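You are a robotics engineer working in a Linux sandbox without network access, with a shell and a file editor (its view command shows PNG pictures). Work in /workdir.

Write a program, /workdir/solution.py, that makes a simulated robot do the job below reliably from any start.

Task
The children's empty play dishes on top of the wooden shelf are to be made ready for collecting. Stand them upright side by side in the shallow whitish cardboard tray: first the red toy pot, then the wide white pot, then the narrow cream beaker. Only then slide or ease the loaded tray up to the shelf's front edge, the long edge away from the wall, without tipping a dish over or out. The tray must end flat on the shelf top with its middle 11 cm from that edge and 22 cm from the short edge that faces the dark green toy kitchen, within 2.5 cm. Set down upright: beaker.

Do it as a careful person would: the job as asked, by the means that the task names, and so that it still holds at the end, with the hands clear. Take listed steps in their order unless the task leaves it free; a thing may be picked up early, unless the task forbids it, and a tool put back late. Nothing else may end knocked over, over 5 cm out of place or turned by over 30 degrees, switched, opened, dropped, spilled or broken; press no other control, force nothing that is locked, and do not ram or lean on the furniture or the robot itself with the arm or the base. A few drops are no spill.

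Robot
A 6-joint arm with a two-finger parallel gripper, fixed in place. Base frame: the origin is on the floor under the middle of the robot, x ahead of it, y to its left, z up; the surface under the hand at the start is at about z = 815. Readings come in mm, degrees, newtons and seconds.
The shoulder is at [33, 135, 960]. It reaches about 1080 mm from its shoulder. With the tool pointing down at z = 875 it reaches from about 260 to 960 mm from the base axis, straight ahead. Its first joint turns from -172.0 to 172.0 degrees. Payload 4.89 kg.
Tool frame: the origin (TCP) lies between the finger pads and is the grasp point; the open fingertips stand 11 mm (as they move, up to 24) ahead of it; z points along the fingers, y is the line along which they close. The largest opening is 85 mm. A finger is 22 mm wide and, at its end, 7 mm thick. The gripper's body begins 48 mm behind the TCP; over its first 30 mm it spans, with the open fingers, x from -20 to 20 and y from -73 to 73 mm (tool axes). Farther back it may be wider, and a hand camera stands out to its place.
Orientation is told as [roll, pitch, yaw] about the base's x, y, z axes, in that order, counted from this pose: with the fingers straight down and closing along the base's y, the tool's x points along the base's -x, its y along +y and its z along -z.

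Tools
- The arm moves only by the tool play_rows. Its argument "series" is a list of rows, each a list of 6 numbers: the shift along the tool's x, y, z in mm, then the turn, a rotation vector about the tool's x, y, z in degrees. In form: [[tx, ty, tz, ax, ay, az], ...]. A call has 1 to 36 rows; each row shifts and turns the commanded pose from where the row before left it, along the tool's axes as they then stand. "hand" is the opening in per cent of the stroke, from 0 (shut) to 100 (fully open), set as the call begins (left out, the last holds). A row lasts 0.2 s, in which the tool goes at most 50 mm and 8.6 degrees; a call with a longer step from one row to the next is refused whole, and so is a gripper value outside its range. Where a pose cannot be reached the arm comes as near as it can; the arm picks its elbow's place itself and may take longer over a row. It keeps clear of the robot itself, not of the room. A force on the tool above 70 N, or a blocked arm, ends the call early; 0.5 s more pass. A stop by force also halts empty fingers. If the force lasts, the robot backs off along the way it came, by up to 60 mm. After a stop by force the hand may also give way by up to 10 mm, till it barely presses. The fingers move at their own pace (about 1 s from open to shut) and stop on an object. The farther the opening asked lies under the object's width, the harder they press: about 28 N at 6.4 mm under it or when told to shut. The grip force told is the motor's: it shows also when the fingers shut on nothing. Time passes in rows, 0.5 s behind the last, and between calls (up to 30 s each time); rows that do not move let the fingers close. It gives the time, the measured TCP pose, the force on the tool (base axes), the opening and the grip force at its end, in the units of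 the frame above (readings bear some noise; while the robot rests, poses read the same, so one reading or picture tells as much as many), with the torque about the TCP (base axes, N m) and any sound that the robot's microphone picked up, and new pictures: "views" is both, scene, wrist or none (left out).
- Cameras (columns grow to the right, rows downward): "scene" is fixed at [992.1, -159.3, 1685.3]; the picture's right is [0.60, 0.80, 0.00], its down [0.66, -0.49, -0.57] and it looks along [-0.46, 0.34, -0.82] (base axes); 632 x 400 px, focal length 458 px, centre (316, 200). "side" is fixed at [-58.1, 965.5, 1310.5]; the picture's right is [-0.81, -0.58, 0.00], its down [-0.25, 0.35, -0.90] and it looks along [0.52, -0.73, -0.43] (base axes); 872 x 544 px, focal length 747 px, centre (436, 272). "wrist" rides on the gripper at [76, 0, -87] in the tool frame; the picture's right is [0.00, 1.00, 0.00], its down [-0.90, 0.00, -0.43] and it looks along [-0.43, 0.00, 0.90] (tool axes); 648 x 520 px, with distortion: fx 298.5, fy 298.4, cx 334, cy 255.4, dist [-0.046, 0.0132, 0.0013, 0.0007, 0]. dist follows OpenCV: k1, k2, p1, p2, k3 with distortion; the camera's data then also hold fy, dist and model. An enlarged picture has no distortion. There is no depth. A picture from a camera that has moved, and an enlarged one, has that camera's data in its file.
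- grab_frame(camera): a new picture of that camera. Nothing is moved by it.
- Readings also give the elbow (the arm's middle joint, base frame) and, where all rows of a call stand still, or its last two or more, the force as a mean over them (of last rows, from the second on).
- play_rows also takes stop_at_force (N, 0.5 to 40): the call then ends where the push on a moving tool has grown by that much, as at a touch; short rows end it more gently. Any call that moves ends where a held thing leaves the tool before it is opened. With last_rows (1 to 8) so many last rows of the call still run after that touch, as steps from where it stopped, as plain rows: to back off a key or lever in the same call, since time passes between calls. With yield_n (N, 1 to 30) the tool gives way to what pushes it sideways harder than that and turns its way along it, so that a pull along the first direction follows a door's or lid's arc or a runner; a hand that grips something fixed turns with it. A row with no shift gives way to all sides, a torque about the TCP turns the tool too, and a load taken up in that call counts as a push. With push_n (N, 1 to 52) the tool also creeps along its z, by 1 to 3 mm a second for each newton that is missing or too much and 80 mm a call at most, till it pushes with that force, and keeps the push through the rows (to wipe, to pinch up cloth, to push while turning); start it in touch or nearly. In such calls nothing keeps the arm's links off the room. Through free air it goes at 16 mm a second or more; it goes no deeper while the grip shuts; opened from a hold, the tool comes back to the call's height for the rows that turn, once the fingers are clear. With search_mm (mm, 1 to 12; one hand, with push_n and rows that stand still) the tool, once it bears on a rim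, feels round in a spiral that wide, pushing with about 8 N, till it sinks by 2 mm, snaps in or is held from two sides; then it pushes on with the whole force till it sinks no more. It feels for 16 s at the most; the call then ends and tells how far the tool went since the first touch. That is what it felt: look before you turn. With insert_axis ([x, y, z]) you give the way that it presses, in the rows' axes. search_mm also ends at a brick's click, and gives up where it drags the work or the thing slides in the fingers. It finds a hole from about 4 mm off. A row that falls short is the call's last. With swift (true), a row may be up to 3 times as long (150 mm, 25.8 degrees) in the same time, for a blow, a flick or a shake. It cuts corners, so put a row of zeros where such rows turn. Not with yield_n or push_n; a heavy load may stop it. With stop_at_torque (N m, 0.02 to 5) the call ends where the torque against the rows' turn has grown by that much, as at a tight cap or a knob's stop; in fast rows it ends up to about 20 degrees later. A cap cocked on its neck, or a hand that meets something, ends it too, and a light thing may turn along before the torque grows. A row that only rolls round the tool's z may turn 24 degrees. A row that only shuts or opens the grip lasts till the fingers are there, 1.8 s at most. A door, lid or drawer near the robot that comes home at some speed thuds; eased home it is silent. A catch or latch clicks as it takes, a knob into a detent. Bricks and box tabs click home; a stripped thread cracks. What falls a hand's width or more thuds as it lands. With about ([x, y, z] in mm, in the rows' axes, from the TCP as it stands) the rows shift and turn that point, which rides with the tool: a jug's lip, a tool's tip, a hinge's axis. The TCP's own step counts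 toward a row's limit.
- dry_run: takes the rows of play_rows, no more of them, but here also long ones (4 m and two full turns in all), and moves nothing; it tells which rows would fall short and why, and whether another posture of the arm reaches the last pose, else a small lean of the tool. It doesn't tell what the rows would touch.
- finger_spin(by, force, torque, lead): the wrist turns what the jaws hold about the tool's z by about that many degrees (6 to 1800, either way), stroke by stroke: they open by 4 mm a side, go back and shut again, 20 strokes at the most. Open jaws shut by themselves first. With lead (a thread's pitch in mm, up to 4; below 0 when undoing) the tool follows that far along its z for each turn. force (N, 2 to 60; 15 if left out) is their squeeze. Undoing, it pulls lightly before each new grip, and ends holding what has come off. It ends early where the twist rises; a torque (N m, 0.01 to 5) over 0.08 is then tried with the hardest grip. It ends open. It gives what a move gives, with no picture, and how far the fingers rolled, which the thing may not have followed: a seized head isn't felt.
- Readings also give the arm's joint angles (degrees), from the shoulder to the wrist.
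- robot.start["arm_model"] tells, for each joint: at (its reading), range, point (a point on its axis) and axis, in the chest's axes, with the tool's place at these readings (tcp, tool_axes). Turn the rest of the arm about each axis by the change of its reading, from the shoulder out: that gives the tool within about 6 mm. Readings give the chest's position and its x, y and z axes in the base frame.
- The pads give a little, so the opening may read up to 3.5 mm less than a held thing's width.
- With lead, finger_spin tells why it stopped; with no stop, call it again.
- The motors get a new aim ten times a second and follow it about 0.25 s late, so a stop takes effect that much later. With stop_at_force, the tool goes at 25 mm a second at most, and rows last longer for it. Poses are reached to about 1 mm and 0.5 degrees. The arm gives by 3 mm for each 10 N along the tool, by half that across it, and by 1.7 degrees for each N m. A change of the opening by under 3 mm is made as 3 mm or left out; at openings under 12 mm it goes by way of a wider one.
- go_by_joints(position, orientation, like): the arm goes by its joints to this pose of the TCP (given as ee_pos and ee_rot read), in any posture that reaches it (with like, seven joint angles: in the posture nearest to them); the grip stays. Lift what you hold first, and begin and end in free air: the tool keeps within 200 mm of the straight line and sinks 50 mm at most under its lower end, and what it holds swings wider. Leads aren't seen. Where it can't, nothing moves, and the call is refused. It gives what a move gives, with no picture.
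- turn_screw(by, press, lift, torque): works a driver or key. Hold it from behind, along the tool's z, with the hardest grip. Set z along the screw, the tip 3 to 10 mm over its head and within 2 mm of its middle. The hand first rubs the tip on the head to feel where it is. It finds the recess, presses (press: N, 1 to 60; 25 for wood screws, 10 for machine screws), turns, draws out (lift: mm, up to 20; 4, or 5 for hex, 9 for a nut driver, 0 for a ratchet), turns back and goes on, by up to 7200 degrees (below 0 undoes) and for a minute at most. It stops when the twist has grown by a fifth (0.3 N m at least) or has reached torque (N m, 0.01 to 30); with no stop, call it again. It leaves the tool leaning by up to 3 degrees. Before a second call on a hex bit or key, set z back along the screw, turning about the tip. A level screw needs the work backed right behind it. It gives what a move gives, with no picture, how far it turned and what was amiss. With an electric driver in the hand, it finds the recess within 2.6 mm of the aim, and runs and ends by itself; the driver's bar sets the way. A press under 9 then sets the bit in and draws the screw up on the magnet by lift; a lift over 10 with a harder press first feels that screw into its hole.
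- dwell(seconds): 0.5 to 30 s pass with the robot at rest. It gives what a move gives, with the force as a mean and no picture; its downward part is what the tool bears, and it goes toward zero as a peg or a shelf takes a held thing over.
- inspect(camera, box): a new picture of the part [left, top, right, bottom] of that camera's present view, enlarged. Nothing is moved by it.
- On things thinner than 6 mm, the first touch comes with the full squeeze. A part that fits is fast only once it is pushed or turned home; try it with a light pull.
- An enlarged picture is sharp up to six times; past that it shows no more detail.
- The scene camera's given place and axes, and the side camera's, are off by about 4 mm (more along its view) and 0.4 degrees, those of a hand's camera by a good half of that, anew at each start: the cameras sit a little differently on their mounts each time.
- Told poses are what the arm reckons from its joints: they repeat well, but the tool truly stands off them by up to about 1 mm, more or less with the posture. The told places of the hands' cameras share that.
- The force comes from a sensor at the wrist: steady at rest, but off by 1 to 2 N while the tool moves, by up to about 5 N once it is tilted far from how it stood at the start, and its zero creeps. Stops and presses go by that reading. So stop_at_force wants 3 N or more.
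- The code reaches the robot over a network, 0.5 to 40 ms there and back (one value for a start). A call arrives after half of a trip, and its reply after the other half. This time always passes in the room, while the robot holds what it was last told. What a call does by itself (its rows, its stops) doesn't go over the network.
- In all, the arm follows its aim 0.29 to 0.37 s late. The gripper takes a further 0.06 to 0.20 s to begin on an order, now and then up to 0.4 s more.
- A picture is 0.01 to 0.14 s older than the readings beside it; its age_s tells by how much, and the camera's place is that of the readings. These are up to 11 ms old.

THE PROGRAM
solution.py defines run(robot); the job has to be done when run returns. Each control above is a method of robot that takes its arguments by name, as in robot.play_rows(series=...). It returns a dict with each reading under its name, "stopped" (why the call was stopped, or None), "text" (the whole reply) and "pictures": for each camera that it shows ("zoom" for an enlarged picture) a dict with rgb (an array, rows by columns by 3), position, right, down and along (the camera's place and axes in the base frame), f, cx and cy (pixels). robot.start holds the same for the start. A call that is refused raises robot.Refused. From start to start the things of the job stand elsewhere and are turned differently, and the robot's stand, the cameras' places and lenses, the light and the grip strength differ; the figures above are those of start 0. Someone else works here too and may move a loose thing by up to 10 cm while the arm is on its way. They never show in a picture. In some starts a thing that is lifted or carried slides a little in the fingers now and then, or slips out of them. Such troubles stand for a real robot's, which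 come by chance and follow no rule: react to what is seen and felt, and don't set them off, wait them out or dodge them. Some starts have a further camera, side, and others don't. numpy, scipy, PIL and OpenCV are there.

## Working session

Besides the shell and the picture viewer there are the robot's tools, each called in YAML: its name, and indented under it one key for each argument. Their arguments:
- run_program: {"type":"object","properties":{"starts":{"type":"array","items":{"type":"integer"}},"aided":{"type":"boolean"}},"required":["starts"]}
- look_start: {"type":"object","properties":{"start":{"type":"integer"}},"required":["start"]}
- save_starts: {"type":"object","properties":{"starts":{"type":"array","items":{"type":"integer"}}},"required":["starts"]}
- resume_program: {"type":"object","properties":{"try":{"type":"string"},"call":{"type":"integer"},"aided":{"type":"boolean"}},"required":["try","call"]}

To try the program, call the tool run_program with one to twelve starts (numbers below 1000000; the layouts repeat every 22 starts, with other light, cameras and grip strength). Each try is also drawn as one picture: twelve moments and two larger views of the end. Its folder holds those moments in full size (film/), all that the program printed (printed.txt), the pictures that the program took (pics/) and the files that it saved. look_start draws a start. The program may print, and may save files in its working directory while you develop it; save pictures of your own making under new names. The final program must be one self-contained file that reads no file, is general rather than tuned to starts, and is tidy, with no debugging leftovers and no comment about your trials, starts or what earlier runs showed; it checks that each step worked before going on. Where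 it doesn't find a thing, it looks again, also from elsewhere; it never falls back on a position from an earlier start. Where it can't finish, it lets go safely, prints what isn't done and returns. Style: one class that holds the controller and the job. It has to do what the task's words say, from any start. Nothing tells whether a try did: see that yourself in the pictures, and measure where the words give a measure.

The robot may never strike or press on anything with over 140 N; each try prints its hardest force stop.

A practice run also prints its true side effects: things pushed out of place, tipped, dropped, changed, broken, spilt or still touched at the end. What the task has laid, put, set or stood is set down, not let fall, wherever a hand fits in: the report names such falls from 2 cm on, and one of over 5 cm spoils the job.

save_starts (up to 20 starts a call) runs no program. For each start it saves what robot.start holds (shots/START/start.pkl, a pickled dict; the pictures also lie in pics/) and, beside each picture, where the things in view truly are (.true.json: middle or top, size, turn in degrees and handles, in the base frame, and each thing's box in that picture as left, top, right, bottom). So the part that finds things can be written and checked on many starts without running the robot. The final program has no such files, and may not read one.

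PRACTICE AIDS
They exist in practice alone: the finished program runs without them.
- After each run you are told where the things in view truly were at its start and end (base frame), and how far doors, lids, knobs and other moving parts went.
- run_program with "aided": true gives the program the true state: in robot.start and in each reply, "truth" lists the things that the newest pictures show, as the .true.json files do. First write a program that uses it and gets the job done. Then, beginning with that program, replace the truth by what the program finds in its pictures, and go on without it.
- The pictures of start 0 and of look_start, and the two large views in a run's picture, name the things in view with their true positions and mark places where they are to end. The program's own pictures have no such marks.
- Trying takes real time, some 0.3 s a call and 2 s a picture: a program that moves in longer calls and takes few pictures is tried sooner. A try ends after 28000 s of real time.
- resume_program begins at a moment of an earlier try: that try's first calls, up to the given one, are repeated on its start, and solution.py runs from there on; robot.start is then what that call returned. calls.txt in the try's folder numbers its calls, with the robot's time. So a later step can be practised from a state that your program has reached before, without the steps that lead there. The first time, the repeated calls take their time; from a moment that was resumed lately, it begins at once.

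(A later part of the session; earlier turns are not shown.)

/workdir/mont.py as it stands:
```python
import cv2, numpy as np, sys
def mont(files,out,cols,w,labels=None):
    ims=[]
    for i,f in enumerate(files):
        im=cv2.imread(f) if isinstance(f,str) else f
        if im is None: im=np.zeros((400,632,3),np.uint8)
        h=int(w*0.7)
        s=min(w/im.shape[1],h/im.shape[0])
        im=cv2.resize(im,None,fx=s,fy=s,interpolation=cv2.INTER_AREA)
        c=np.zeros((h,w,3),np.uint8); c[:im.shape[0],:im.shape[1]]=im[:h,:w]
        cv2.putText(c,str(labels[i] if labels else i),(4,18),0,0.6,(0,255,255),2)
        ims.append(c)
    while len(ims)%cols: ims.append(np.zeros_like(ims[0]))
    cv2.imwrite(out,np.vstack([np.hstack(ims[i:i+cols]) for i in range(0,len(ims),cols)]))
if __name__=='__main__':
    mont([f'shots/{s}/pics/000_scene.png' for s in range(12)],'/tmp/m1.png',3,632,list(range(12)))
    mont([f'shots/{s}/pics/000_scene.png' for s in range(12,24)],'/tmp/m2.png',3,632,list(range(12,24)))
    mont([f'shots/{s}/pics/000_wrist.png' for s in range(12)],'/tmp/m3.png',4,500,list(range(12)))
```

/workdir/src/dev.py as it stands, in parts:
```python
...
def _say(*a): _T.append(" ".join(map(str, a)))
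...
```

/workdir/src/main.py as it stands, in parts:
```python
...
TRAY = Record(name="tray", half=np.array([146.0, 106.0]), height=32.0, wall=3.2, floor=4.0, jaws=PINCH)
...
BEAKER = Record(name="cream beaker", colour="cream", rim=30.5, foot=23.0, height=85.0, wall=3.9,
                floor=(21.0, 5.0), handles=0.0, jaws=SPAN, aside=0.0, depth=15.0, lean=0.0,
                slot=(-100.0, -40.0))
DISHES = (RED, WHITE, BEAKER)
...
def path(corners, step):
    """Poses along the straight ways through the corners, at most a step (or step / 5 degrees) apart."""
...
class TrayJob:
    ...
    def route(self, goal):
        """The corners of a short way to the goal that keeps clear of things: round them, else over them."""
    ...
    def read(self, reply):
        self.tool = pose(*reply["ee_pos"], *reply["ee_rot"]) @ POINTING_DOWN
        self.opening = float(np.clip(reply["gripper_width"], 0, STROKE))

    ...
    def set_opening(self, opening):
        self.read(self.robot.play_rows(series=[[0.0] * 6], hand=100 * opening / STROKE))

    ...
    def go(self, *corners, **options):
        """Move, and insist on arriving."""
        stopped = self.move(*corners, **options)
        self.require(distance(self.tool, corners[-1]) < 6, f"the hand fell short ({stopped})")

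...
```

```bash
cd /workdir && sed -n 330,620p src/main.py
```

```text
def dish_outline(dish, poses, eye):
    """The visible edges of a tapered open pot: rim, foot, floor and the two sides."""
    local = np.einsum("nji,nj->ni", poses[:, :3, :3], eye - poses[:, :3, 3])
    aside, above = np.hypot(local[:, :1], local[:, 1:2]), local[:, 2:]
    facing = poses @ pose(yaw=np.degrees(np.arctan2(local[:, 1], local[:, 0])))
    limit = (dish.foot + (dish.rim - dish.foot) * above / dish.height) / (aside + 1e-6)
    parts = []

    def circle(count, radius, z, weight, outer):
        radii = np.broadcast_to(radius, (len(poses), count))[..., None]
        steps = np.cross(UP, ring(count)) * radii * 2 * np.pi / count
        parts.append((ring(count) * radii + z * UP, steps, weight, outer))

    near, open_to_view = ring(40)[:, 0] > limit, above > dish.height
    circle(40, dish.rim - dish.wall * (near & open_to_view), dish.height,
           near | open_to_view, near ^ open_to_view)
    near = ring(24)[:, 0] > limit
    circle(24, dish.foot, 0.0, near | (above < 0), near ^ (above < 0))
    radius, z = dish.floor
    share = (dish.height - z) / np.maximum(above - z, 1e-6)
    through = np.hypot((1 - share) * radius * ring(24)[:, 0] + share * aside,
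                       (1 - share) * radius * ring(24)[:, 1]) < dish.rim - 1.5 * dish.wall
    circle(24, radius, z, 0.5 * (through & open_to_view), np.zeros_like(through))
    cosine, shares = np.clip(limit, -1, 1), (np.arange(6)[:, None] + 0.5) / 6
    for side in (-1, 1):
        out = np.stack([cosine, side * np.sqrt(1 - cosine ** 2), 0 * cosine], -1)
        line = out * (dish.rim - dish.foot) + dish.height * UP
        shown = np.repeat(np.abs(limit) < 1, 6, 1)
        parts.append((out * dish.foot + shares * line, np.repeat(line / 6, 6, 1), shown, shown))
    points, steps, weights, outer = (np.concatenate(part, 1) for part in zip(*parts))
    return Record(points=place(facing, points), weights=weights, outer=outer,
                  steps=steps @ np.swapaxes(facing[:, :3, :3], 1, 2),
                  middle=place(poses, UP[None] * dish.height / 2)[:, 0],
                  inside=dish_inside(dish, poses))


def handle_outline(dish, poses):
    points, _, steps = rectangle(np.array([dish.handles, HANDLE.half_width]), 30)
    keep = np.abs(points[:, 0]) > dish.rim + 2
    level = (dish.height - HANDLE.depth) * UP
    along = np.linspace(dish.rim + 5, dish.handles - 4, 3)
    inside = grid(np.append(-along, along), [-6, 0, 6], [0]) + level
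    return Record(points=place(poses, points[keep] + level), weights=1.0, outer=1.0,
                  steps=steps[keep] @ np.swapaxes(poses[:, :3, :3], 1, 2),
                  middle=place(poses, level[None])[:, 0], inside=place(poses, inside))


def box_inside(half, z, poses):
    points = grid(np.linspace(-0.92, 0.92, 7) * half[0], np.linspace(-0.9, 0.9, 5) * half[1], [z])
    return place(poses, points)


def tray_outline(poses, eye):
    """The tray's silhouette, and the inner lip of each wall whose outer face shows."""
    points, normals, steps = rectangle(TRAY.half, 16)
    local = np.einsum("nji,nj->ni", poses[:, :3, :3], eye - poses[:, :3, 3])
    near = ((local[:, None] - points) * normals).sum(-1) > 0
    lips = points + TRAY.height * UP - TRAY.wall * normals * near[..., None]
    feet = np.broadcast_to(points, lips.shape)
    return Record(points=place(poses, np.concatenate([lips, feet], 1)),
                  steps=np.vstack([steps, steps]) @ np.swapaxes(poses[:, :3, :3], 1, 2),
                  weights=np.hstack([np.ones_like(near), near]), outer=np.hstack([~near, near]),
                  middle=poses[:, :3, 3] + UP * TRAY.height / 2,
                  inside=box_inside(TRAY.half, TRAY.height, poses))


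def shelf_outline(poses):
    points, _, steps = rectangle(SHELF.half, 40)
    return Record(points=place(poses, points), weights=1.0, outer=1.0, middle=poses[:, :3, 3],
                  steps=steps @ np.swapaxes(poses[:, :3, :3], 1, 2),
                  inside=box_inside(SHELF.half, 0.0, poses))


# ---------------------------------------------------------------- finding the shelf

def level_fit(merit, start, spread):
    """Shift and turn a pose on its level plane till merit(poses) is greatest."""
    def moved(rows):
        return start @ pose(rows[..., 0], rows[..., 1], yaw=rows[..., 2])
    return moved(climb(lambda rows: merit(moved(rows)), spread))


def wooden_area(view):
    """1 within the hull of the largest wooden patch, -1 outside it, 0 where hidden."""
    wood = (view.colours["wood"] * view.free > 0.5).astype(np.uint8)
    wood = cv2.morphologyEx(wood, cv2.MORPH_OPEN, np.ones((3, 3), np.uint8))
    patches = cv2.findContours(wood, cv2.RETR_EXTERNAL, cv2.CHAIN_APPROX_SIMPLE)[0]
    area = -np.ones_like(view.free)
    if patches:
        cv2.fillConvexPoly(area, cv2.convexHull(max(patches, key=cv2.contourArea)), 1.0)
    return area * view.free


def rough_shelf(views, tool):
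    """The shelf top as the rectangle under the tool that is wood within and something else without."""
    areas = [wooden_area(view) for view in views]

    def merit(poses, band):
        return np.mean([sign * sample(area, pixels(view, place(poses, outline))).mean(-1)
                        for view, area in zip(views, areas) for sign in (1, -1)
                        for outline in [rectangle(SHELF.half - sign * band, 10)[0]]], 0)

    x, y, yaw = grid(*(np.arange(-half, half, 30) for half in SHELF.half), np.arange(0, 180, 10)).T
    poses = pose(tool[0, 3], tool[1, 3], SHELF.top, yaw=yaw) @ pose(x, y)
    shelf = poses[np.argmax(merit(poses, 50))]
    for spread in ([30, 30, 6], [10, 10, 2]):
        shelf = level_fit(lambda poses: merit(poses, 30) + merit(poses, 8), shelf, spread)
    faces_robot = shelf[:2, 1] @ shelf[:2, 3] > 0
    return shelf @ pose(yaw=0 if faces_robot else 180)


def exact_shelf(views, shelf):
    """The shelf top fitted to its edges, and its score."""
    def merit(poses, blur):
        return np.mean([agreement(view, shelf_outline(poses), "wood", blur).score for view in views], 0)

    for blur, spread in ((4.0, [12, 12, 1.5]), (1.0, [3, 3, 0.4])):
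        shelf = level_fit(lambda poses: merit(poses, blur), shelf, spread)
    return shelf, merit(shelf[None], 1.0)[0]


def colour_cast(views, shelf):
    """How far the shelf's colour in these views lies from that of wood."""
    points = place(shelf, grid(np.linspace(-330, 330, 40), np.linspace(-180, 100, 20), [0]))
    shades = [sample(view.chroma, where)[sample(view.free, where) > 0.9]
              for view in views for where in [pixels(view, points)]]
    return np.median(np.vstack(shades), 0) - COLOURS["wood"]


def green_beyond(view, shelf, end):
    """The share of green in what is seen past one short edge (-1 or 1) of the shelf."""
    green = (view.chroma[..., 0] < -0.25) & (view.chroma[..., 1] > -0.15)
    points = grid(end * (SHELF.half[0] + np.arange(30, 300, 20)), np.arange(-200, 300, 20), [0])
    return sample(green * view.free, pixels(view, place(shelf, points))).mean()


# ---------------------------------------------------------------- finding the tray and the dishes

def fit(view, thing, poses, size):
    """The agreement of a thing at these poses with the view, blurred to about this size."""
    blur = blur_for(view, poses[0, 2, 3] + thing.height / 2, size)
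    if thing is TRAY:
        return agreement(view, tray_outline(poses, view.eye), "pale", blur)
    return agreement(view, dish_outline(thing, poses, view.eye), thing.colour, blur)


def sighting(view, thing, where):
    """A pose with its score; it is clear if the thing is seen almost whole and not too much aslant."""
    agreed, sight_line = fit(view, thing, where[None], 0.7), view.eye - where[:3, 3]
    return Record(pose=where, score=agreed.score[0],
                  clear=agreed.shown[0] > 0.72 and norm(sight_line[:2]) < 1.1 * sight_line[2])


def best_of(sightings):
    return max(sightings, key=lambda seen: seen.score)


def distinct(poses, merits, count, apart):
    """The best few poses that lie apart from each other."""
    chosen = []
    while len(chosen) < count and np.isfinite(merits).any():
        chosen.append(poses[np.argmax(merits)])
        merits = np.where(distance(poses, chosen[-1]) < apart, -np.inf, merits)
    return chosen


def refine_tray(view, tray):
    for size, spread in ((3.0, [5, 5, 2]), (0.7, [2, 2, 0.6])):
        tray = level_fit(lambda poses: fit(view, TRAY, poses, size).score, tray, spread)
    return sighting(view, TRAY, tray)


def tray_mismatch(view, tray, shelf):
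    """At how many points wood shows just inside the tray's outline, or something pale just outside it."""
    def count(colour, free, points):
        rays = points - view.eye
        ground = view.eye + rays * (SHELF.top - view.eye[2]) / rays[:, 2:]
        on_shelf = (np.abs(place(inv(shelf), ground)[:, :2]) < SHELF.half - MOVED).all(1)
        steep = norm(rays[:, :2], axis=1) < -1.3 * rays[:, 2]
        shown = view.colours[colour] * cv2.erode(free, np.ones((9, 9), np.uint8))
        return np.sum(on_shelf & steep & (sample(shown, pixels(view, points)) > 0.7))

    inside, around = (rectangle(TRAY.half + margin, 36)[0] for margin in (-MOVED, MOVED + 4))
    box = grid([-1, 1], [-1, 1], [0, 1]) * [*(TRAY.half + MOVED - 4), TRAY.height]
    return (count("wood", view.free, place(tray, inside))
            + count("pale", covered(view, [place(tray, box)]).free,
                    place(tray, np.vstack([around, around + TRAY.height * UP]))))


def find_tray(view, shelf, earlier):
    """The tray's best sighting, near its earlier place or anywhere on the shelf."""
    x, y, yaw = grid(*(np.arange(-half, half, 12) for half in SHELF.half - 70), np.arange(-90, 90, 7.5)).T
    poses = shelf @ pose(x, y, yaw=yaw)
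    where = pixels(view, box_inside(TRAY.half, TRAY.height, poses))
    wood, pale = (sample(view.colours[name] * view.free, where).mean(1) for name in ("wood", "pale"))
    poses = poses[np.argsort(3 * wood - pale)[:2500]]
    starts = distinct(poses, fit(view, TRAY, poses, 5.0).score, 3, 15) + ([] if earlier is None else [earlier])
    seen = best_of(refine_tray(view, start) for start in starts)
    seen.clear = seen.clear and tray_mismatch(view, seen.pose, shelf) < MISMATCH
    return seen


def adjust_dish(view, dish, start, spread, settle=lambda poses: poses):
    """Shift a dish and sway it about its rim, by about spread (x, y, z, roll, pitch), till it fits."""
    def moved(rows):
        x, y, z, roll, pitch = np.moveaxis(rows, -1, 0)
        return settle(pose(x, y, z) @ start @ pose(z=dish.height, roll=roll, pitch=pitch) @ pose(z=-dish.height))

    for size, scale in ((2.0, 1.0), (0.7, 0.4)):
        start = moved(climb(lambda rows: fit(view, dish, moved(rows), size).score, scale * np.array(spread)))
    return sighting(view, dish, start)


def refine_dish(view, dish, start, tray):
    """The dish near start: upright, unless it fits clearly better when it leans."""
    upright = adjust_dish(view, dish, start, [3, 3, 0, 0, 0], lambda poses: standing(dish, poses, tray))
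    leaning = adjust_dish(view, dish, start, [3, 3, 0, 7, 7], lambda poses: resting(dish, poses, tray))
    return leaning if tilt(leaning.pose) > UPRIGHT and leaning.score > upright.score + 0.08 else upright


def find_slide(view, dish, tool, gripped):
    """How a dish, first seen at gripped in the tool frame, has since slid and swung between the pads."""
    def slides(rows):
        return pose(x=rows[..., 0], z=rows[..., 1], pitch=rows[..., 2])

    def merit(rows, size):
        return fit(view, dish, tool @ slides(rows) @ gripped, size).score - 0.003 * norm(rows, axis=-1)

    rows = grid(np.arange(-8, 9, 2), np.arange(-8, 26, 2), np.arange(-28, 29, 4))
    start = rows[np.argmax(merit(rows, 0.7))]
    return slides(start + climb(lambda offsets: merit(start + offsets, 0.7), [1, 1, 2]))


def search_standing(view, dish, shelf, tray):
    x, y = grid(*(np.arange(-half, half, 5) for half in SHELF.half + [30, 0])).T
    poses = standing(dish, shelf @ pose(x, y), tray)
    poses = poses[np.argsort(-filled(view, dish_inside(dish, poses), dish.colour))[:3500]]
    starts = distinct(poses, fit(view, dish, poses, 3.0).score, 2, 10)
    return best_of(refine_dish(view, dish, start, tray) for start in starts)


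def search_fallen(view, dish, shelf, tray):
    x, y = grid(*(np.arange(-half, half, 8) for half in SHELF.half)).T
    middles = shelf @ pose(x, y, dish.rim)
    middles = middles[np.argsort(-filled(view, place(middles, ring(8) * 0.6 * dish.foot), dish.colour))[:1100]]
    poses, scores = [], []
    for pitch, yaw in grid([25, 45, 70, 90], np.arange(0, 360, 15)):
        batch = resting(dish, middles @ pose(pitch=pitch, yaw=yaw) @ pose(z=-dish.height / 2), tray)
        poses.append(batch[np.argsort(-filled(view, dish_inside(dish, batch), dish.colour))[:700]])
        scores.append(fit(view, dish, poses[-1], 4.0).score)
    starts = distinct(np.concatenate(poses), np.concatenate(scores), 6, 12)
    return best_of(refine_dish(view, dish, start, tray) for start in starts)


def turn_to_handles(view, dish, start, earlier):
    """The pose turned about its axis till x runs through the handles, as seen or else as before."""
    poses = start @ pose(yaw=np.arange(-90.0, 90.0))
    blur = blur_for(view, start[2, 3] + dish.height, 1.5)
    scores = agreement(view, handle_outline(dish, poses), dish.colour, blur).score
    if scores.max() < FOUND and earlier is not None:
        scores = np.abs(poses[:, :3, 0] @ earlier[:3, 0])
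    return poses[np.argmax(scores)]


def find_dish(view, dish, shelf, tray, earlier, may_have_fallen):
    """A dish's best sighting: near its earlier place, else standing or lying anywhere on the shelf."""
    seen = None if earlier is None else refine_dish(view, dish, earlier, tray)
    for search in (search_standing, search_fallen) if may_have_fallen else (search_standing,):
        if seen is None or seen.score < SURE:
            other = search(view, dish, shelf, tray)
            seen = other if seen is None or other.score > seen.score + 0.05 else seen
    if dish.handles:
        seen.pose = turn_to_handles(view, dish, seen.pose, earlier)
    return seen


# ---------------------------------------------------------------- the controller and the job

class TrayJob:
    """Surveys the shelf, does the next step that is due, and repeats that till all is done.

    A step that doesn't go as expected raises RuntimeError; the hand then backs off and the
    next round starts from what is really there.
    """

    def __init__(self, robot):
        self.robot = robot
        self.read(robot.start)
        self.shoulder = np.add(robot.start["chest position"], robot.start["arm_model"]["point"][0])
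        self.cast = np.zeros(2)
        self.shelf = self.goal = None
```

```bash
cd /workdir && sed -n 620,1000p src/main.py; cat src/dev.py
```

```text
        self.shelf = self.goal = None
        self.at = {}
        self.held = None
        self.jaws = SPAN
        self.setbacks = 0
        self.undone = "finding the shelf, loading the dishes and sliding the tray"

    # ------------------------------------------------------------ the job

    def run(self):
        for _ in range(ROUNDS):
            try:
                if not self.next_step():
                    print("Done: the dishes stand in the tray, and the tray is at the front edge.")
                    return
            except (RuntimeError, self.robot.Refused) as trouble:
                print(f"Setback: {trouble}.")
                self.setbacks += 1
                self.back_off()
        self.give_up()

    def next_step(self):
        """Look at the shelf and do the step that is due; False if none is left."""
        if self.goal is None:
            self.find_shelf()
        if self.held:
            self.set_down(self.shelf_spots)
        self.survey()
        waiting = [dish for dish in DISHES if not self.is_loaded(dish)]
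        self.undone = ", ".join([f"loading the {dish.name}" for dish in waiting] + ["sliding the tray"])
        if waiting:
            self.load(waiting[0])
        elif distance(self.at[TRAY.name], self.goal) > TOLERANCE:
            self.slide_tray()
        else:
            return False
        return True

    def is_loaded(self, dish):
        where = self.at[dish.name]
        return tilt(where) < UPRIGHT and in_tray(self.at[TRAY.name], where, dish.foot - 8)

    def load(self, dish):
        """Stand a dish in the tray; one that has fallen over is first stood on the shelf."""
        into_tray = tilt(self.at[dish.name]) < UPRIGHT
        spots = self.tray_spots if into_tray else self.shelf_spots
        grip = self.grasp(dish, lambda: self.choose_grip(dish, spots))
        seen = adjust_dish(self.hand_view(), dish, self.tool @ inv(grip), [3, 3, 3, 4, 4])
        self.held = Record(dish=dish, gripped=inv(grip), pose=inv(grip), seen=inv(self.tool) @ seen.pose)
        del self.at[dish.name]
        self.go(self.at_carry_height(self.tool), step=9)
        self.watch_held()
        self.set_down(spots, into_tray)

    def set_down(self, spots, into_tray=False):
        """Carry the held dish low to the best of the spots, lower it till it touches, and let go."""
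        dish = self.held.dish
        self.travel(self.at_carry_height(self.choose_landing(spots)))
        view = self.watch_held()
        if into_tray:
            self.confirm(TRAY, view)
        landing = self.choose_landing(spots)
        self.travel(self.at_carry_height(landing))
        self.move(pose(z=-18) @ landing, step=4, stop_at_force=4)
        self.require(self.is_gripping(), f"the {dish.name} slipped out of the fingers")
        self.require(abs(self.tool[2, 3] - landing[2, 3]) < 15, f"the {dish.name} touched down at a wrong height")
        self.at[dish.name] = standing(dish, self.tool @ self.held.pose, self.at[TRAY.name])
        self.held = None
        self.let_go()

    def at_carry_height(self, tool):
        """The tool's pose raised or lowered till the held dish just clears the tray's wall."""
        lowest = place(tool @ self.held.pose, dish_hull(self.held.dish))[:, 2].min()
        return pose(z=SHELF.top + CARRY_HEIGHT - lowest) @ tool

    def slide_tray(self):
        """Pinch the tray's wall and draw the tray over the shelf top to its goal."""
        grip = self.grasp(TRAY, self.choose_tray_grip)
        start = self.tool @ inv(grip)
        start = pose(start[0, 3], start[1, 3], SHELF.top, yaw=heading(start))
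        shift = self.goal @ inv(start)
        self.go(shift @ self.tool, step=12, stop_at_force=20)
        self.require(self.is_gripping(), "the tray slipped out of the fingers")
        self.at = {name: shift @ where for name, where in self.at.items()}
        self.let_go()

    def grasp(self, thing, choose_grip):
        """Close in on a thing by stages, looking at each, and grip it; gives the tool's pose in its frame."""
        self.travel(self.at[thing.name] @ choose_grip() @ pose(z=-130), opening=thing.jaws.open)
        self.jaws = thing.jaws
        view = self.hand_view()
        self.update(view, DISHES)
        self.confirm(thing, view)
        grip = choose_grip()
        self.travel(self.at[thing.name] @ grip @ pose(z=-38))
        grasp = self.confirm(thing, self.hand_view()) @ self.at[thing.name] @ grip
        self.go(grasp @ pose(z=-36), grasp, step=10, stop_at_force=6)
        self.confirm(thing, self.hand_view())
        self.set_opening(thing.jaws.shut)
        self.require(self.is_gripping(), f"the fingers missed the {thing.name}")
        return grip

    def let_go(self):
        self.set_opening(self.jaws.loose)
        self.go(self.tool @ pose(z=-110), step=20)

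    def back_off(self):
        """After a setback: keep a held dish low; otherwise loosen the fingers and rise clear."""
        if self.held and self.is_gripping():
            self.move(self.at_carry_height(self.tool), step=9)
            return
        self.held = None
        if self.opening < self.jaws.loose - 3:
            self.set_opening(self.jaws.loose)
        rise = SHELF.top + 190 - self.tool[2, 3]
        if rise > 0:
            self.move(self.tool @ pose(z=-rise), step=15)

    def give_up(self):
        if self.held:
            try:
                self.set_down(self.shelf_spots)
            except (RuntimeError, self.robot.Refused):
                self.move(pose(z=-2 * CARRY_HEIGHT) @ self.tool, step=4, stop_at_force=4)
                self.held = None
                self.back_off()
        print(f"Not done: {self.undone}.")

    @staticmethod
    def require(condition, trouble):
        if not condition:
            raise RuntimeError(trouble)

    # ------------------------------------------------------------ seeing

    def hand_view(self):
        """A new picture from the hand camera, without what the hand itself hides."""
        view = prepare(self.robot.grab_frame(camera="wrist")["pictures"]["wrist"], self.cast)
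        return covered(view, [place(self.tool, part) for part in hand_parts(self.opening)])

    def lookout(self, shelf, along, yaw=0.0, lower=0.0):
        """A pose from which the hand camera looks across the shelf toward the wall."""
        return shelf @ pose(along, -85, LOOKOUT_HEIGHT - lower, yaw=90 + yaw) @ POINTING_DOWN

    def find_shelf(self):
        """Find the shelf top and the end at which the kitchen stands, and from them the tray's goal."""
        self.go(pose(z=SHELF.top + LOOKOUT_HEIGHT - self.tool[2, 3]) @ self.tool, opening=STROKE)
        scene = prepare(self.robot.grab_frame(camera="scene")["pictures"]["scene"])
        shelf = rough_shelf([scene, self.hand_view()], self.tool)
        sights = []
        for along in (-180, 150):
            self.go(self.lookout(shelf, along, yaw=self.variation(20)))
            sights.append((self.robot.grab_frame(camera="wrist")["pictures"]["wrist"], self.tool))

        def views():
            return [covered(prepare(picture, self.cast), [place(tool, part) for part in hand_parts(STROKE)])
                    for picture, tool in sights]

        self.cast = self.cast + colour_cast(views(), shelf)
        shelf, score = exact_shelf(views(), rough_shelf(views(), self.tool))
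        self.require(score > FOUND, "the shelf's edges were not found")
        left, right = (max(green_beyond(view, shelf, end) for view in views()) for end in (-1, 1))
        self.require(abs(left - right) > 0.04, "the green kitchen was not found")
        self.shelf = shelf
        self.goal = shelf @ pose(np.sign(right - left) * (SHELF.half[0] - FROM_KITCHEN_EDGE),
                                 FROM_FRONT_EDGE - SHELF.half[1])

    def survey(self):
        """Look from above, from as many places as it takes to see every thing clearly."""
        alongs = [(inv(self.shelf) @ where)[0, 3] for where in self.at.values()] or [150]
        middle = np.clip((min(alongs) + max(alongs)) / 2, -180, 150)
        lookouts = [(middle, 0, 0), (-180, 0, 30), (150, 0, 30), (0, -35, 60), (180, 30, 90), (-200, 30, 90)]
        wanted = THINGS
        for count, (along, yaw, lower) in enumerate(lookouts):
            self.travel(self.lookout(self.shelf, along, yaw, lower), opening=STROKE)
            wanted = self.update(self.hand_view(), wanted, thorough=count > 0)
            if not wanted:
                return
        raise RuntimeError("could not find the " + " and the ".join(thing.name for thing in wanted))

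    def update(self, view, things, thorough=False):
        """Renew the places of the things that the view shows clearly; gives the other things."""
        unseen = []
        for thing in things:
            own_view, earlier = self.unobstructed(view, thing), self.at.get(thing.name)
            seen = None
            if thorough or earlier is None or sighting(own_view, thing, earlier).clear:
                seen = (find_tray(own_view, self.shelf, earlier) if thing is TRAY else
                        find_dish(own_view, thing, self.shelf, self.at.get(TRAY.name), earlier, thorough))
            if seen and seen.clear and seen.score > FOUND:
                self.at[thing.name] = seen.pose
            else:
                unseen.append(thing)
        return unseen

    def unobstructed(self, view, thing):
        """The view without what the dishes in front of a thing hide."""
        own = self.at.get(thing.name)
        limit = np.inf if thing is TRAY or own is None else norm(own[:2, 3] - view.eye[:2])
        return covered(view, [place(where, dish_hull(dish, 4)) for dish, where in self.known(DISHES, thing)
                              if norm(where[:2, 3] - view.eye[:2]) < limit])

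    def confirm(self, thing, view):
        """Check that a thing is still in its place; gives the slight shift with which a dish is seen."""
        view, earlier = self.unobstructed(view, thing), self.at[thing.name]
        if thing is TRAY:
            allowed = MISMATCH + 3 * self.setbacks
            self.require(tray_mismatch(view, earlier, self.shelf) < allowed, "the tray has moved")
            return np.eye(4)
        seen = refine_dish(view, thing, earlier, self.at[TRAY.name])
        shift = ((seen.pose - earlier) @ pose(z=thing.height))[:3, 3]
        self.require(seen.score > FAIR and norm(shift) < MOVED, f"the {thing.name} has moved")
        return pose(*shift)

    def watch_held(self):
        """Check that the dish is still held and follow it if it has slid; gives the view round it."""
        held, view = self.held, self.hand_view()
        self.require(self.is_gripping(), f"the {held.dish.name} slipped out of the fingers")
        slide = find_slide(view, held.dish, self.tool, held.seen)
        if sighting(view, held.dish, self.tool @ slide @ held.seen).score > FOUND:
            held.pose = slide @ held.gripped
        return covered(view, [place(self.tool @ slide @ held.seen, dish_hull(held.dish, 4))])

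    # ------------------------------------------------------------ planning

    def known(self, things, but=None):
        return [(thing, self.at[thing.name]) for thing in things if thing is not but and thing.name in self.at]

    def variation(self, size):
        """An angle that changes with each setback, so that a step isn't repeated in just the same way."""
        return size * (0, -1, 1)[self.setbacks % 3]

    def gap(self, poses, balls, but=None):
        """For each pose, how far the balls stay from the room's wall, the dishes and the tray's walls."""
        points = place(poses, balls[:, :3])
        gaps = SHELF.half[1] + 8 - place(inv(self.shelf), points)[..., 1]
        for thing, where in self.known(THINGS, but):
            gaps = np.minimum(gaps, distance_from(thing, place(inv(where), points)))
        return (gaps - balls[:, 3]).min(-1)

    def hand_merit(self, tools, opening, but=None):
        """How good these tool poses are: roomy, in reach, near upright, the camera away from the wall."""
        balls = hand_balls(opening)
        over_shelf = (place(tools, balls[:, :3])[..., 2] - balls[:, 3]).min(-1) - SHELF.top
        gap = np.minimum(self.gap(tools, balls, but), over_shelf)
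        wrists = tools[:, :3, 3] - WRIST_BEHIND_TCP * tools[:, :3, 2]
        spare = WRIST_REACH - norm(wrists + 110 * UP - self.shoulder, axis=-1)
        level = inv(self.shelf) @ tools @ POINTING_DOWN
        yaw, lean = wrap(heading(level) - 75), tilt(level)
        merit = np.minimum(gap, 15) + 0.2 * np.minimum(spare, 40) - 0.02 * np.abs(yaw - self.variation(50))
        return np.where((gap > 1) & (spare > 0) & (np.abs(yaw) < 88) & (lean < 62), merit - 0.1 * lean, -np.inf)

    def rate_spots(self, dish, poses, costs):
        """Upright poses that leave room round the dish, with their merits."""
        poses = standing(dish, poses, self.at[TRAY.name])
        gaps = self.gap(poses, dish_balls(dish), dish)
        return poses[gaps > 2], (np.minimum(gaps, 15) - costs)[gaps > 2]

    def tray_spots(self, dish):
        room = TRAY.half - dish.foot - 8
        x, y, yaw = grid(*(np.arange(-200.0, 200, 10)[np.abs(np.arange(-200, 200, 10)) < half] for half in room),
                         np.arange(0, 360, 15)).T
        costs = 0.12 * np.hypot(x - dish.slot[0], y - dish.slot[1])
        costs += 0.1 * np.abs(wrap(yaw - 80, 180)) * (dish.handles > 0)
        return self.rate_spots(dish, self.at[TRAY.name] @ pose(x, y, yaw=yaw), costs)

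    def shelf_spots(self, dish):
        """Free spots on the shelf, near the dish and well away from the tray."""
        x, y, yaw = grid(*(np.arange(-half, half, 30) for half in SHELF.half - 80), np.arange(0, 360, 15)).T
        tray, poses = self.at[TRAY.name], self.shelf @ pose(x, y, yaw=yaw)
        poses = poses[~in_tray(tray, poses)]
        from_tray = distance_from(TRAY, place(inv(tray), poses[:, :3, 3])) - dish.rim
        way = distance(poses, self.at.get(dish.name, self.tool))
        return self.rate_spots(dish, poses, 0.03 * np.abs(way - 90 - self.variation(90))
                               - 0.08 * np.minimum(from_tray, 100))

    def landings(self, dish, grip, rated_spots):
        """The tool's poses for setting a dish down on these spots from this grip, and their merits."""
        poses, merits = rated_spots
        self.require(len(poses) > 0, f"there is no room for the {dish.name}")
        return poses @ grip, merits + self.hand_merit(poses @ grip, dish.jaws.loose, dish)

    def choose_landing(self, spots):
        dish = self.held.dish
        tools, merits = self.landings(dish, inv(self.held.pose), spots(dish))
        merits -= 0.01 * (distance(tools, self.tool) + norm(turn(self.tool, tools), axis=-1))
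        self.require(np.isfinite(merits.max()), f"the hand has no room to set the {dish.name} down")
        return tools[np.argmax(merits)]

    def choose_grip(self, dish, spots):
        """The grip with the most room both where the dish is and where it is to go."""
        where = self.at[dish.name]
        options, costs = grips(dish, [0] if tilt(where) < UPRIGHT else [-55, -45, -35, -20, 0, 20, 35, 45, 55])
        merits = self.hand_merit(where @ options, dish.jaws.open, dish) - costs
        merits -= 0.01 * norm(turn(self.tool, where @ options), axis=-1)
        rated_spots = spots(dish)
        for index in np.flatnonzero(np.isfinite(merits)):
            merits[index] += self.landings(dish, options[index], rated_spots)[1].max()
        self.require(np.isfinite(merits.max()), f"the hand has no room to move the {dish.name}")
        return options[np.argmax(merits)]

    def choose_tray_grip(self):
        """A pinch of the tray's wall, near the middle of the side that leads, clear of the dishes."""
        points, normals, _ = rectangle(TRAY.half - TRAY.wall / 2, 19)
        yaws = np.degrees(np.arctan2(normals[:, 1], normals[:, 0]))
        options = np.concatenate([pose(points[:, 0], points[:, 1], TRAY.height + 2, yaw=yaws + side)
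                                  for side in (-90, 90)]) @ POINTING_DOWN
        along = np.tile(norm(np.cross(points, normals), axis=1), 2)
        in_corner = np.tile((np.abs(points[:, :2]) > TRAY.half - 35).all(1), 2)
        tray = self.at[TRAY.name]
        merits = self.hand_merit(tray @ options, PINCH.open, TRAY) - 0.05 * along + 0.03 * -options[:, 1, 3]
        merits += np.where(np.isfinite(self.hand_merit(self.goal @ options, PINCH.open, TRAY)) & ~in_corner,
                           0, -np.inf)
        self.require(np.isfinite(merits.max()), "the hand has no room at the tray's wall")
        return options[np.argmax(merits)]

    def route(self, goal):
        """The corners of a short way to the goal that keeps clear of things: round them, else over them."""
        middle = between(self.tool, goal, [0.5])[0]
        x, y = grid(*(np.linspace(-half, half, count) for half, count in zip(SHELF.half - 55, (12, 7)))).T
        shifts = (self.shelf @ pose(x, y) - middle)[:, :2, 3]
        over = [pose(z=max(SHELF.top + 210 - end[2, 3], 0)) @ end for end in (self.tool, goal)]
        balls = hand_balls(self.opening)
        if self.held:
            dish = dish_balls(self.held.dish)
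            balls = np.vstack([balls, np.hstack([place(self.held.pose, dish[:, :3]), dish[:, 3:]])])

        def cost(corners):
            poses = path([self.tool, *corners], 20)
            return 20 * len(poses) + 600 * np.exp(-np.maximum(self.gap(poses, balls), -20) / 6).sum()

        routes = [[goal], [*over, goal]] + [[pose(*shift) @ middle, goal] for shift in shifts]
        costs = np.array([cost(corners) for corners in routes])
        costs[1] += 900 * bool(self.held)
        costs[2:] += 30
        return routes[np.argmin(costs)]

    # ------------------------------------------------------------ moving

    def read(self, reply):
        self.tool = pose(*reply["ee_pos"], *reply["ee_rot"]) @ POINTING_DOWN
        self.opening = float(np.clip(reply["gripper_width"], 0, STROKE))

    def is_gripping(self):
        return 1.0 < self.opening - self.jaws.shut < 15.0

    def set_opening(self, opening):
        self.read(self.robot.play_rows(series=[[0.0] * 6], hand=100 * opening / STROKE))

    def move(self, *corners, step=40.0, opening=None, **options):
        """Move straight through the corners; gives the reason if the robot stopped early."""
        poses = path([self.tool, *corners], step)
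        rows = np.hstack([(inv(poses[:-1]) @ poses[1:])[:, :3, 3], turn(poses[:-1], poses[1:])])
        if opening is not None:
            options["hand"] = 100 * opening / STROKE
        for part in np.array_split(rows, (len(rows) + 35) // 36):
            reply = self.robot.play_rows(series=part.tolist(), **options)
            self.read(reply)
            if reply["stopped"]:
                return reply["stopped"]
        return None

    def go(self, *corners, **options):
        """Move, and insist on arriving."""
        stopped = self.move(*corners, **options)
        self.require(distance(self.tool, corners[-1]) < 6, f"the hand fell short ({stopped})")

    def travel(self, goal, opening=None):
        if distance(self.tool, goal) > 1 or norm(turn(self.tool, goal)) > 1 or opening is not None:
            self.go(*self.route(goal), step=20 if self.held else 40, opening=opening)


def run(robot):
    TrayJob(robot).run()


# ================================================================ development wrapper
import pickle as _pk, time as _tm, traceback as _tb, builtins as _bi
_L = []; _T = []
def _say(*a): _T.append(" ".join(map(str, a)))
def print(*a): _say("PRINT", *a); _bi.print(*a)
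np.set_printoptions(suppress=True, precision=1, linewidth=200)
class _Spy:
    def __init__(s, r): s.r = r; s.start = r.start; s.Refused = r.Refused; _L.append(dict(r.start, call="start"))
    def __getattr__(s, n):
        def f(**k):
            x = getattr(s.r, n)(**k); _L.append(dict(x, call=n, args=k))
            _say(len(_L) - 1, n, len(k.get("series", [])), {a: b for a, b in k.items() if a != "series"}, *[x.get(q) for q in ("clock", "ee_pos", "ee_rot", "force", "gripper_width", "stopped")], [l for l in x["text"].split("\n") if "sound" in l or "hear" in l])
            return x
        return f
def _sh(job, P):
    e = inv(job.shelf) @ P; return f"({e[0,3]:.0f},{e[1,3]:.0f},{e[2,3]:.0f}) h{heading(e):.0f} t{tilt(e):.0f}"
_J = []
def _wrap(name):
    f = globals()[name]
    def g(*a):
        r = f(*a); s = _J[0]; thing = TRAY if name == "find_tray" else a[1]; earlier = a[2] if thing is TRAY else a[4]
        _L[-1].setdefault("seen", {})[thing.name] = dict(vars(r))
        _say("     ", thing.name, _sh(s, r.pose) + f" score {r.score:.2f} clear {int(r.clear)}" + (f" d {distance(r.pose, earlier):.0f}" if earlier is not None else ""))
        return r
    globals()[name] = g
_wrap("find_tray"); _wrap("find_dish")
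class _Job(TrayJob):
    def hand_view(s):
        _J[:] = [s]
        v = super().hand_view()
        _L[-1]["state"] = _pk.loads(_pk.dumps(dict(at=s.at, shelf=s.shelf, cast=s.cast, tool=s.tool, opening=s.opening, held=s.held and dict(dish=s.held.dish.name, pose=s.held.pose, seen=s.held.seen, gripped=s.held.gripped))))
        return v
    def confirm(s, thing, view):
        v = s.unobstructed(view, thing); e = s.at[thing.name]
        if thing is TRAY: _say("      confirm tray", tray_mismatch(v, e, s.shelf))
        else:
            r = refine_dish(v, thing, e, s.at["tray"]); _say("      confirm", thing.name, f"score {r.score:.2f} d {distance(r.pose, e):.1f} t {tilt(r.pose):.0f}")
        return super().confirm(thing, view)
    def watch_held(s):
        a = s.held.pose; v = super().watch_held()
        if distance(a, s.held.pose) > 2.5 or norm(turn(a, s.held.pose)) > 3: _say("      SLID", (s.held.pose - a)[:3, 3], norm(turn(a, s.held.pose)).round(1))
        return v
    def find_shelf(s):
        super().find_shelf(); _say("shelf", s.shelf[:3, 3], heading(s.shelf), "goal", s.goal[:3, 3], "cast", s.cast * 100)
    def route(s, g):
        r = super().route(g)
        if len(r) > 1: _say("   route", len(r))
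        return r
    def choose_landing(s, sp):
        r = super().choose_landing(sp)
        e = inv(s.at["tray"]) @ r @ s.held.pose; _say("   spot", e[:3, 3], round(float(heading(e))), "gap", s.gap(r[None], hand_balls(s.held.dish.jaws.loose))[0].round(1))
        return r
def run(robot):
    t = _tm.process_time()
    try: _Job(_Spy(robot)).run()
    except Exception: _say(_tb.format_exc()); raise
    finally:
        _say("cpu", _tm.process_time() - t)
        _pk.dump(_L, open("log.pkl", "wb")); _pk.dump("\n".join(_T), open("text.pkl", "wb"))
```

```bash
cd /workdir && cat res.py show.py tr.py rp.py util.py; ls runs; ls runs/008* | head -30
```

```text
# summary of aided dev runs from their logs
from tr import *
for d in sorted(sum((glob.glob(a) for a in sys.argv[1:]),[]),key=lambda d:(d[:8],int(d.split('start')[1]))):
    L=pickle.load(open(d+'/log.pkl','rb')); T=truths(L)[-1]; txt=pickle.load(open(d+'/text.pkl','rb'))
    S=[tpose(t) for x in L for t in x.get('truth') or [] if 'top' in t and 'shelf' in t['name']][0]
    TT=tpose(T['tray']); e=inv(S)@TT; o=f"{d[5:]} tray {e[0,3]+168:.0f},{e[1,3]+119:.0f} {heading(e):.0f}°"
    for D in DISHES: p=inv(TT)@tpose(T[D.name]); o+=f" | {p[0,3]:.0f},{p[1,3]:.0f},{p[2,3]:.0f} t{T[D.name]['tilt']}"
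    gaps=[float(l.split()[-1]) for l in txt.split('\n') if l.startswith('   spot')]
    cs=[float(l.split('score')[1].split()[0]) for l in txt.split('\n') if 'confirm' in l and 'score' in l]
    tm=[int(l.split()[-1]) for l in txt.split('\n') if 'confirm tray' in l]
    print(o,'gap',min(gaps),'conf',sorted(cs)[:2],'mism',max(tm),'calls',len(L),txt.split('\n')[-1][:7])
import pickle,sys
print("\n".join(l[:230] for l in pickle.load(open(sys.argv[1]+'/text.pkl','rb')).split("\n")))
# annotate the text log with the truth (aided runs)
from rp import *
TN={'toy pot':RED.name,'white oil pot':WHITE.name,'white beaker':BEAKER.name,'white pairs tray':'tray'}
def tpose(t):
    if 'top' in t: return pose(*t['top'],yaw=t['yaw'])
    return pose(*t['centre'][:2],t['centre'][2]-BY[TN[t['name']]].height/2,yaw=t['yaw'])
def truths(L):
    T={}; out=[]
    for x in L:
        for t in x.get('truth') or []:
            if t['name'] in TN: T[TN[t['name']]]=dict(t,fresh=len(out))
        out.append(dict(T))
    return out
if __name__=='__main__':
    d=sys.argv[1]; a,b=(int(sys.argv[2]),int(sys.argv[3])) if len(sys.argv)>2 else (0,9999)
    L=pickle.load(open(d+'/log.pkl','rb')); T=truths(L); i=0
    for l in pickle.load(open(d+'/text.pkl','rb')).split("\n"):
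        w=l.split()
        if w and w[0].isdigit():
            i=int(w[0]); l=l.replace(" None None None None None None []","").replace(" None []","")
            for n,t in T[i].items():
                o=T[i-1].get(n)
                if o and (np.abs(np.subtract(o['centre'],t['centre'])).max()>2.5 or abs(o['tilt']-t['tilt'])>2): l=l[:150]+f"  <{n}: {t['centre']} tilt {t['tilt']}>"
        else:
            for n,s in L[i].get('seen',{}).items():
                if l.strip().startswith(n) and s and n in T[i]:
                    e=s['pose']@pose(z=BY[n].height/2); l+=f"  err {(e[:3,3]-T[i][n]['centre']).round(0)} {wrap(heading(e)-T[i][n]['yaw'],180) if n in('tray',RED.name) else 0:.0f}"
        if a<=i<=b: print(l[:260])
import sys,pickle,glob; sys.path.insert(0,'/workdir/src')
import numpy as np, cv2, main as M
from main import *
from mont import mont
np.set_printoptions(suppress=True,precision=2,linewidth=200)
BY={t.name:t for t in THINGS}
class Fake:
    Refused=KeyError
    def __init__(s,L): s.start=L[0]; s.x=None
    def grab_frame(s,camera): return s.x
def job_at(L,i):
    r=Fake(L); j=TrayJob(r); st=pickle.loads(pickle.dumps(L[i]['state'])); r.x=L[i]
    for k in('at','shelf','cast','tool','opening'): setattr(j,k,st[k])
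    j.goal=j.shelf@pose(-168,-119)
    if st['held']:
        h=st['held']; j.held=Record(dish=BY[h['dish']],pose=h['pose'],seen=h['seen'],gripped=h.get('gripped',h['pose'])); j.jaws=j.held.dish.jaws
    return j
def rgb(x):
    p=x['pictures']['wrist']; K=np.array([[p['f'],0,p['cx']],[0,p['fy'],p['cy']],[0,0,1]])
    return cv2.undistort(np.ascontiguousarray(p['rgb']),K,np.array(p['dist']))[...,::-1].copy()
def draw(im,v,thing,P,col=(0,255,0)):
    o=tray_outline(P[None],v.eye) if thing is TRAY else dish_outline(thing,P[None],v.eye)
    for a,b in zip(pixels(v,o.points[0]),o.weights[0]):
        if b>0 and np.abs(a).max()<5000: cv2.circle(im,tuple(int(k) for k in a),2,col,-1)
def picture(L,i):
    j=job_at(L,i); v=j.hand_view(); im=rgb(L[i])
    for n,P in j.at.items(): draw(im,v,BY[n],P,(255,255,0))
    for n,s in L[i].get('seen',{}).items():
        if s: draw(im,v,BY[n],s['pose'])
    if j.held: draw(im,v,j.held.dish,j.tool@j.held.seen,(255,0,255))
    return im
if __name__=='__main__':
    L=pickle.load(open(sys.argv[1]+'/log.pkl','rb')); I=[int(a) for a in sys.argv[2:]]
    mont([picture(L,i) for i in I],'/tmp/a.png',min(3,len(I)),640,I)
import pickle, json, glob, numpy as np, cv2
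def load(s):
    st=pickle.load(open(f'shots/{s}/start.pkl','rb'))
    th={}
    for f in glob.glob(f'shots/{s}/pics/*.true.json'):
        for t in json.load(open(f))['things']: th[t['name']]=t
    return st,th
def project(p,P):
    d=np.asarray(P,float)-p['position']
    x=d@p['right'];y=d@p['down'];z=d@p['along']
    z=np.where(z>1,z,np.nan)
    x=x/z;y=y/z
    if 'dist' in p:
        k1,k2,p1,p2,k3=p['dist'];r2=x*x+y*y
        g=1+k1*r2+k2*r2**2+k3*r2**3
        x,y=x*g+2*p1*x*y+p2*(r2+2*x*x),y*g+p1*(r2+2*y*y)+2*p2*x*y
    return np.stack([p['cx']+p['f']*x,p['cy']+p.get('fy',p['f'])*y],-1)
def rect(p,o,yaw,z,hu=450,hv=300,s=1.0):
    a=np.radians(yaw);u=np.array([np.cos(a),np.sin(a),0]);v=np.array([-u[1],u[0],0])
    U,V=np.meshgrid(np.arange(-hu,hu,s),np.arange(hv,-hv,-s))
    P=np.array([o[0],o[1],z])+U[...,None]*u+V[...,None]*v
    q=np.nan_to_num(project(p,P),nan=-10).astype(np.float32)
    return cv2.remap(p['rgb'],q[...,0],q[...,1],cv2.INTER_LINEAR)
003_start0
004_start1
004_start2
004_start3
004_start4
004_start5
004_start6
004_start7
004_start8
005_start10
005_start11
005_start12
005_start13
005_start14
005_start15
005_start16
005_start17
005_start18
005_start19
005_start20
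005_start9
006_start1
007_start21
007_start22
007_start23
007_start24
007_start25
007_start26
007_start27
007_start28
007_start29
007_start30
007_start31
007_start32
008_start21
008_start25
008_start26
008_start27
008_start28
008_start33
008_start34
008_start35
008_start36
008_start37
008_start38
008_start39
runs/008_start21:
calls.txt
film
film.png
log.pkl
pics
printed.txt
solution.py
text.pkl

runs/008_start25:
calls.txt
film
film.png
log.pkl
pics
printed.txt
solution.py
text.pkl

runs/008_start26:
calls.txt
film
film.png
log.pkl
pics
printed.txt
solution.py
text.pkl
```

```bash
cd /workdir && cat > src/fault.py <<'EOF'


# ================================================================ practice faults (development only)
_MODE = "@MODE@"
class _Job(_Job):
    def __init__(s, robot):
        super().__init__(robot)
        s.rng = np.random.default_rng(int(abs(robot.start["ee_pos"][0]) * 10 + abs(robot.start["ee_pos"][1]) * 1000) + @SEED@)
        s.fault = None
        if _MODE == "drop":
            s.fault = dict(dish=DISHES[s.rng.choice(3, p=[.3, .3, .4])], off=s.rng.uniform(-0.9, 0.9))
        if _MODE == "dropbeaker":
            s.fault = dict(dish=BEAKER, off=s.rng.uniform(-0.9, 0.9))
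        _say("FAULT", s.fault and (s.fault["dish"].name, round(s.fault["off"], 2)))
    def travel(s, goal, opening=None):
        f = s.fault
        if f and s.held and s.held.dish is f["dish"] and "off" in f:
            poses = path([s.tool, *s.route(goal)], 2)
            loc = np.abs((inv(s.at["tray"]) @ poses @ s.held.pose)[:, :2, 3])
            across = (loc - TRAY.half).max(1)
            hit = np.flatnonzero(across < f["off"] * f["dish"].foot)
            if len(hit):
                s.fault = None
                s.go(*poses[5:hit[0]:10], poses[hit[0]], step=25)
                s.set_opening(85 if f["dish"] is BEAKER else 30)
                s.set_opening(s.opening)
                s.held = None
                raise RuntimeError("test drop")
        return super().travel(goal, opening)
EOF
cat > build.sh <<'EOF'
#!/bin/bash
# build.sh [mode [seed]]
cd /workdir
if [ -z "$1" ]; then cat src/main.py src/dev.py > solution.py
else cat src/main.py src/dev.py <(sed "s/@MODE@/$1/; s/@SEED@/${2:-0}/" src/fault.py) > solution.py; fi
python -c "import ast;ast.parse(open('solution.py').read())"
EOF
chmod +x build.sh && ./build.sh drop 0 && tail -5 solution.py
```

```text
                s.set_opening(85 if f["dish"] is BEAKER else 30)
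                s.set_opening(s.opening)
                s.held = None
                raise RuntimeError("test drop")
        return super().travel(goal, opening)
```

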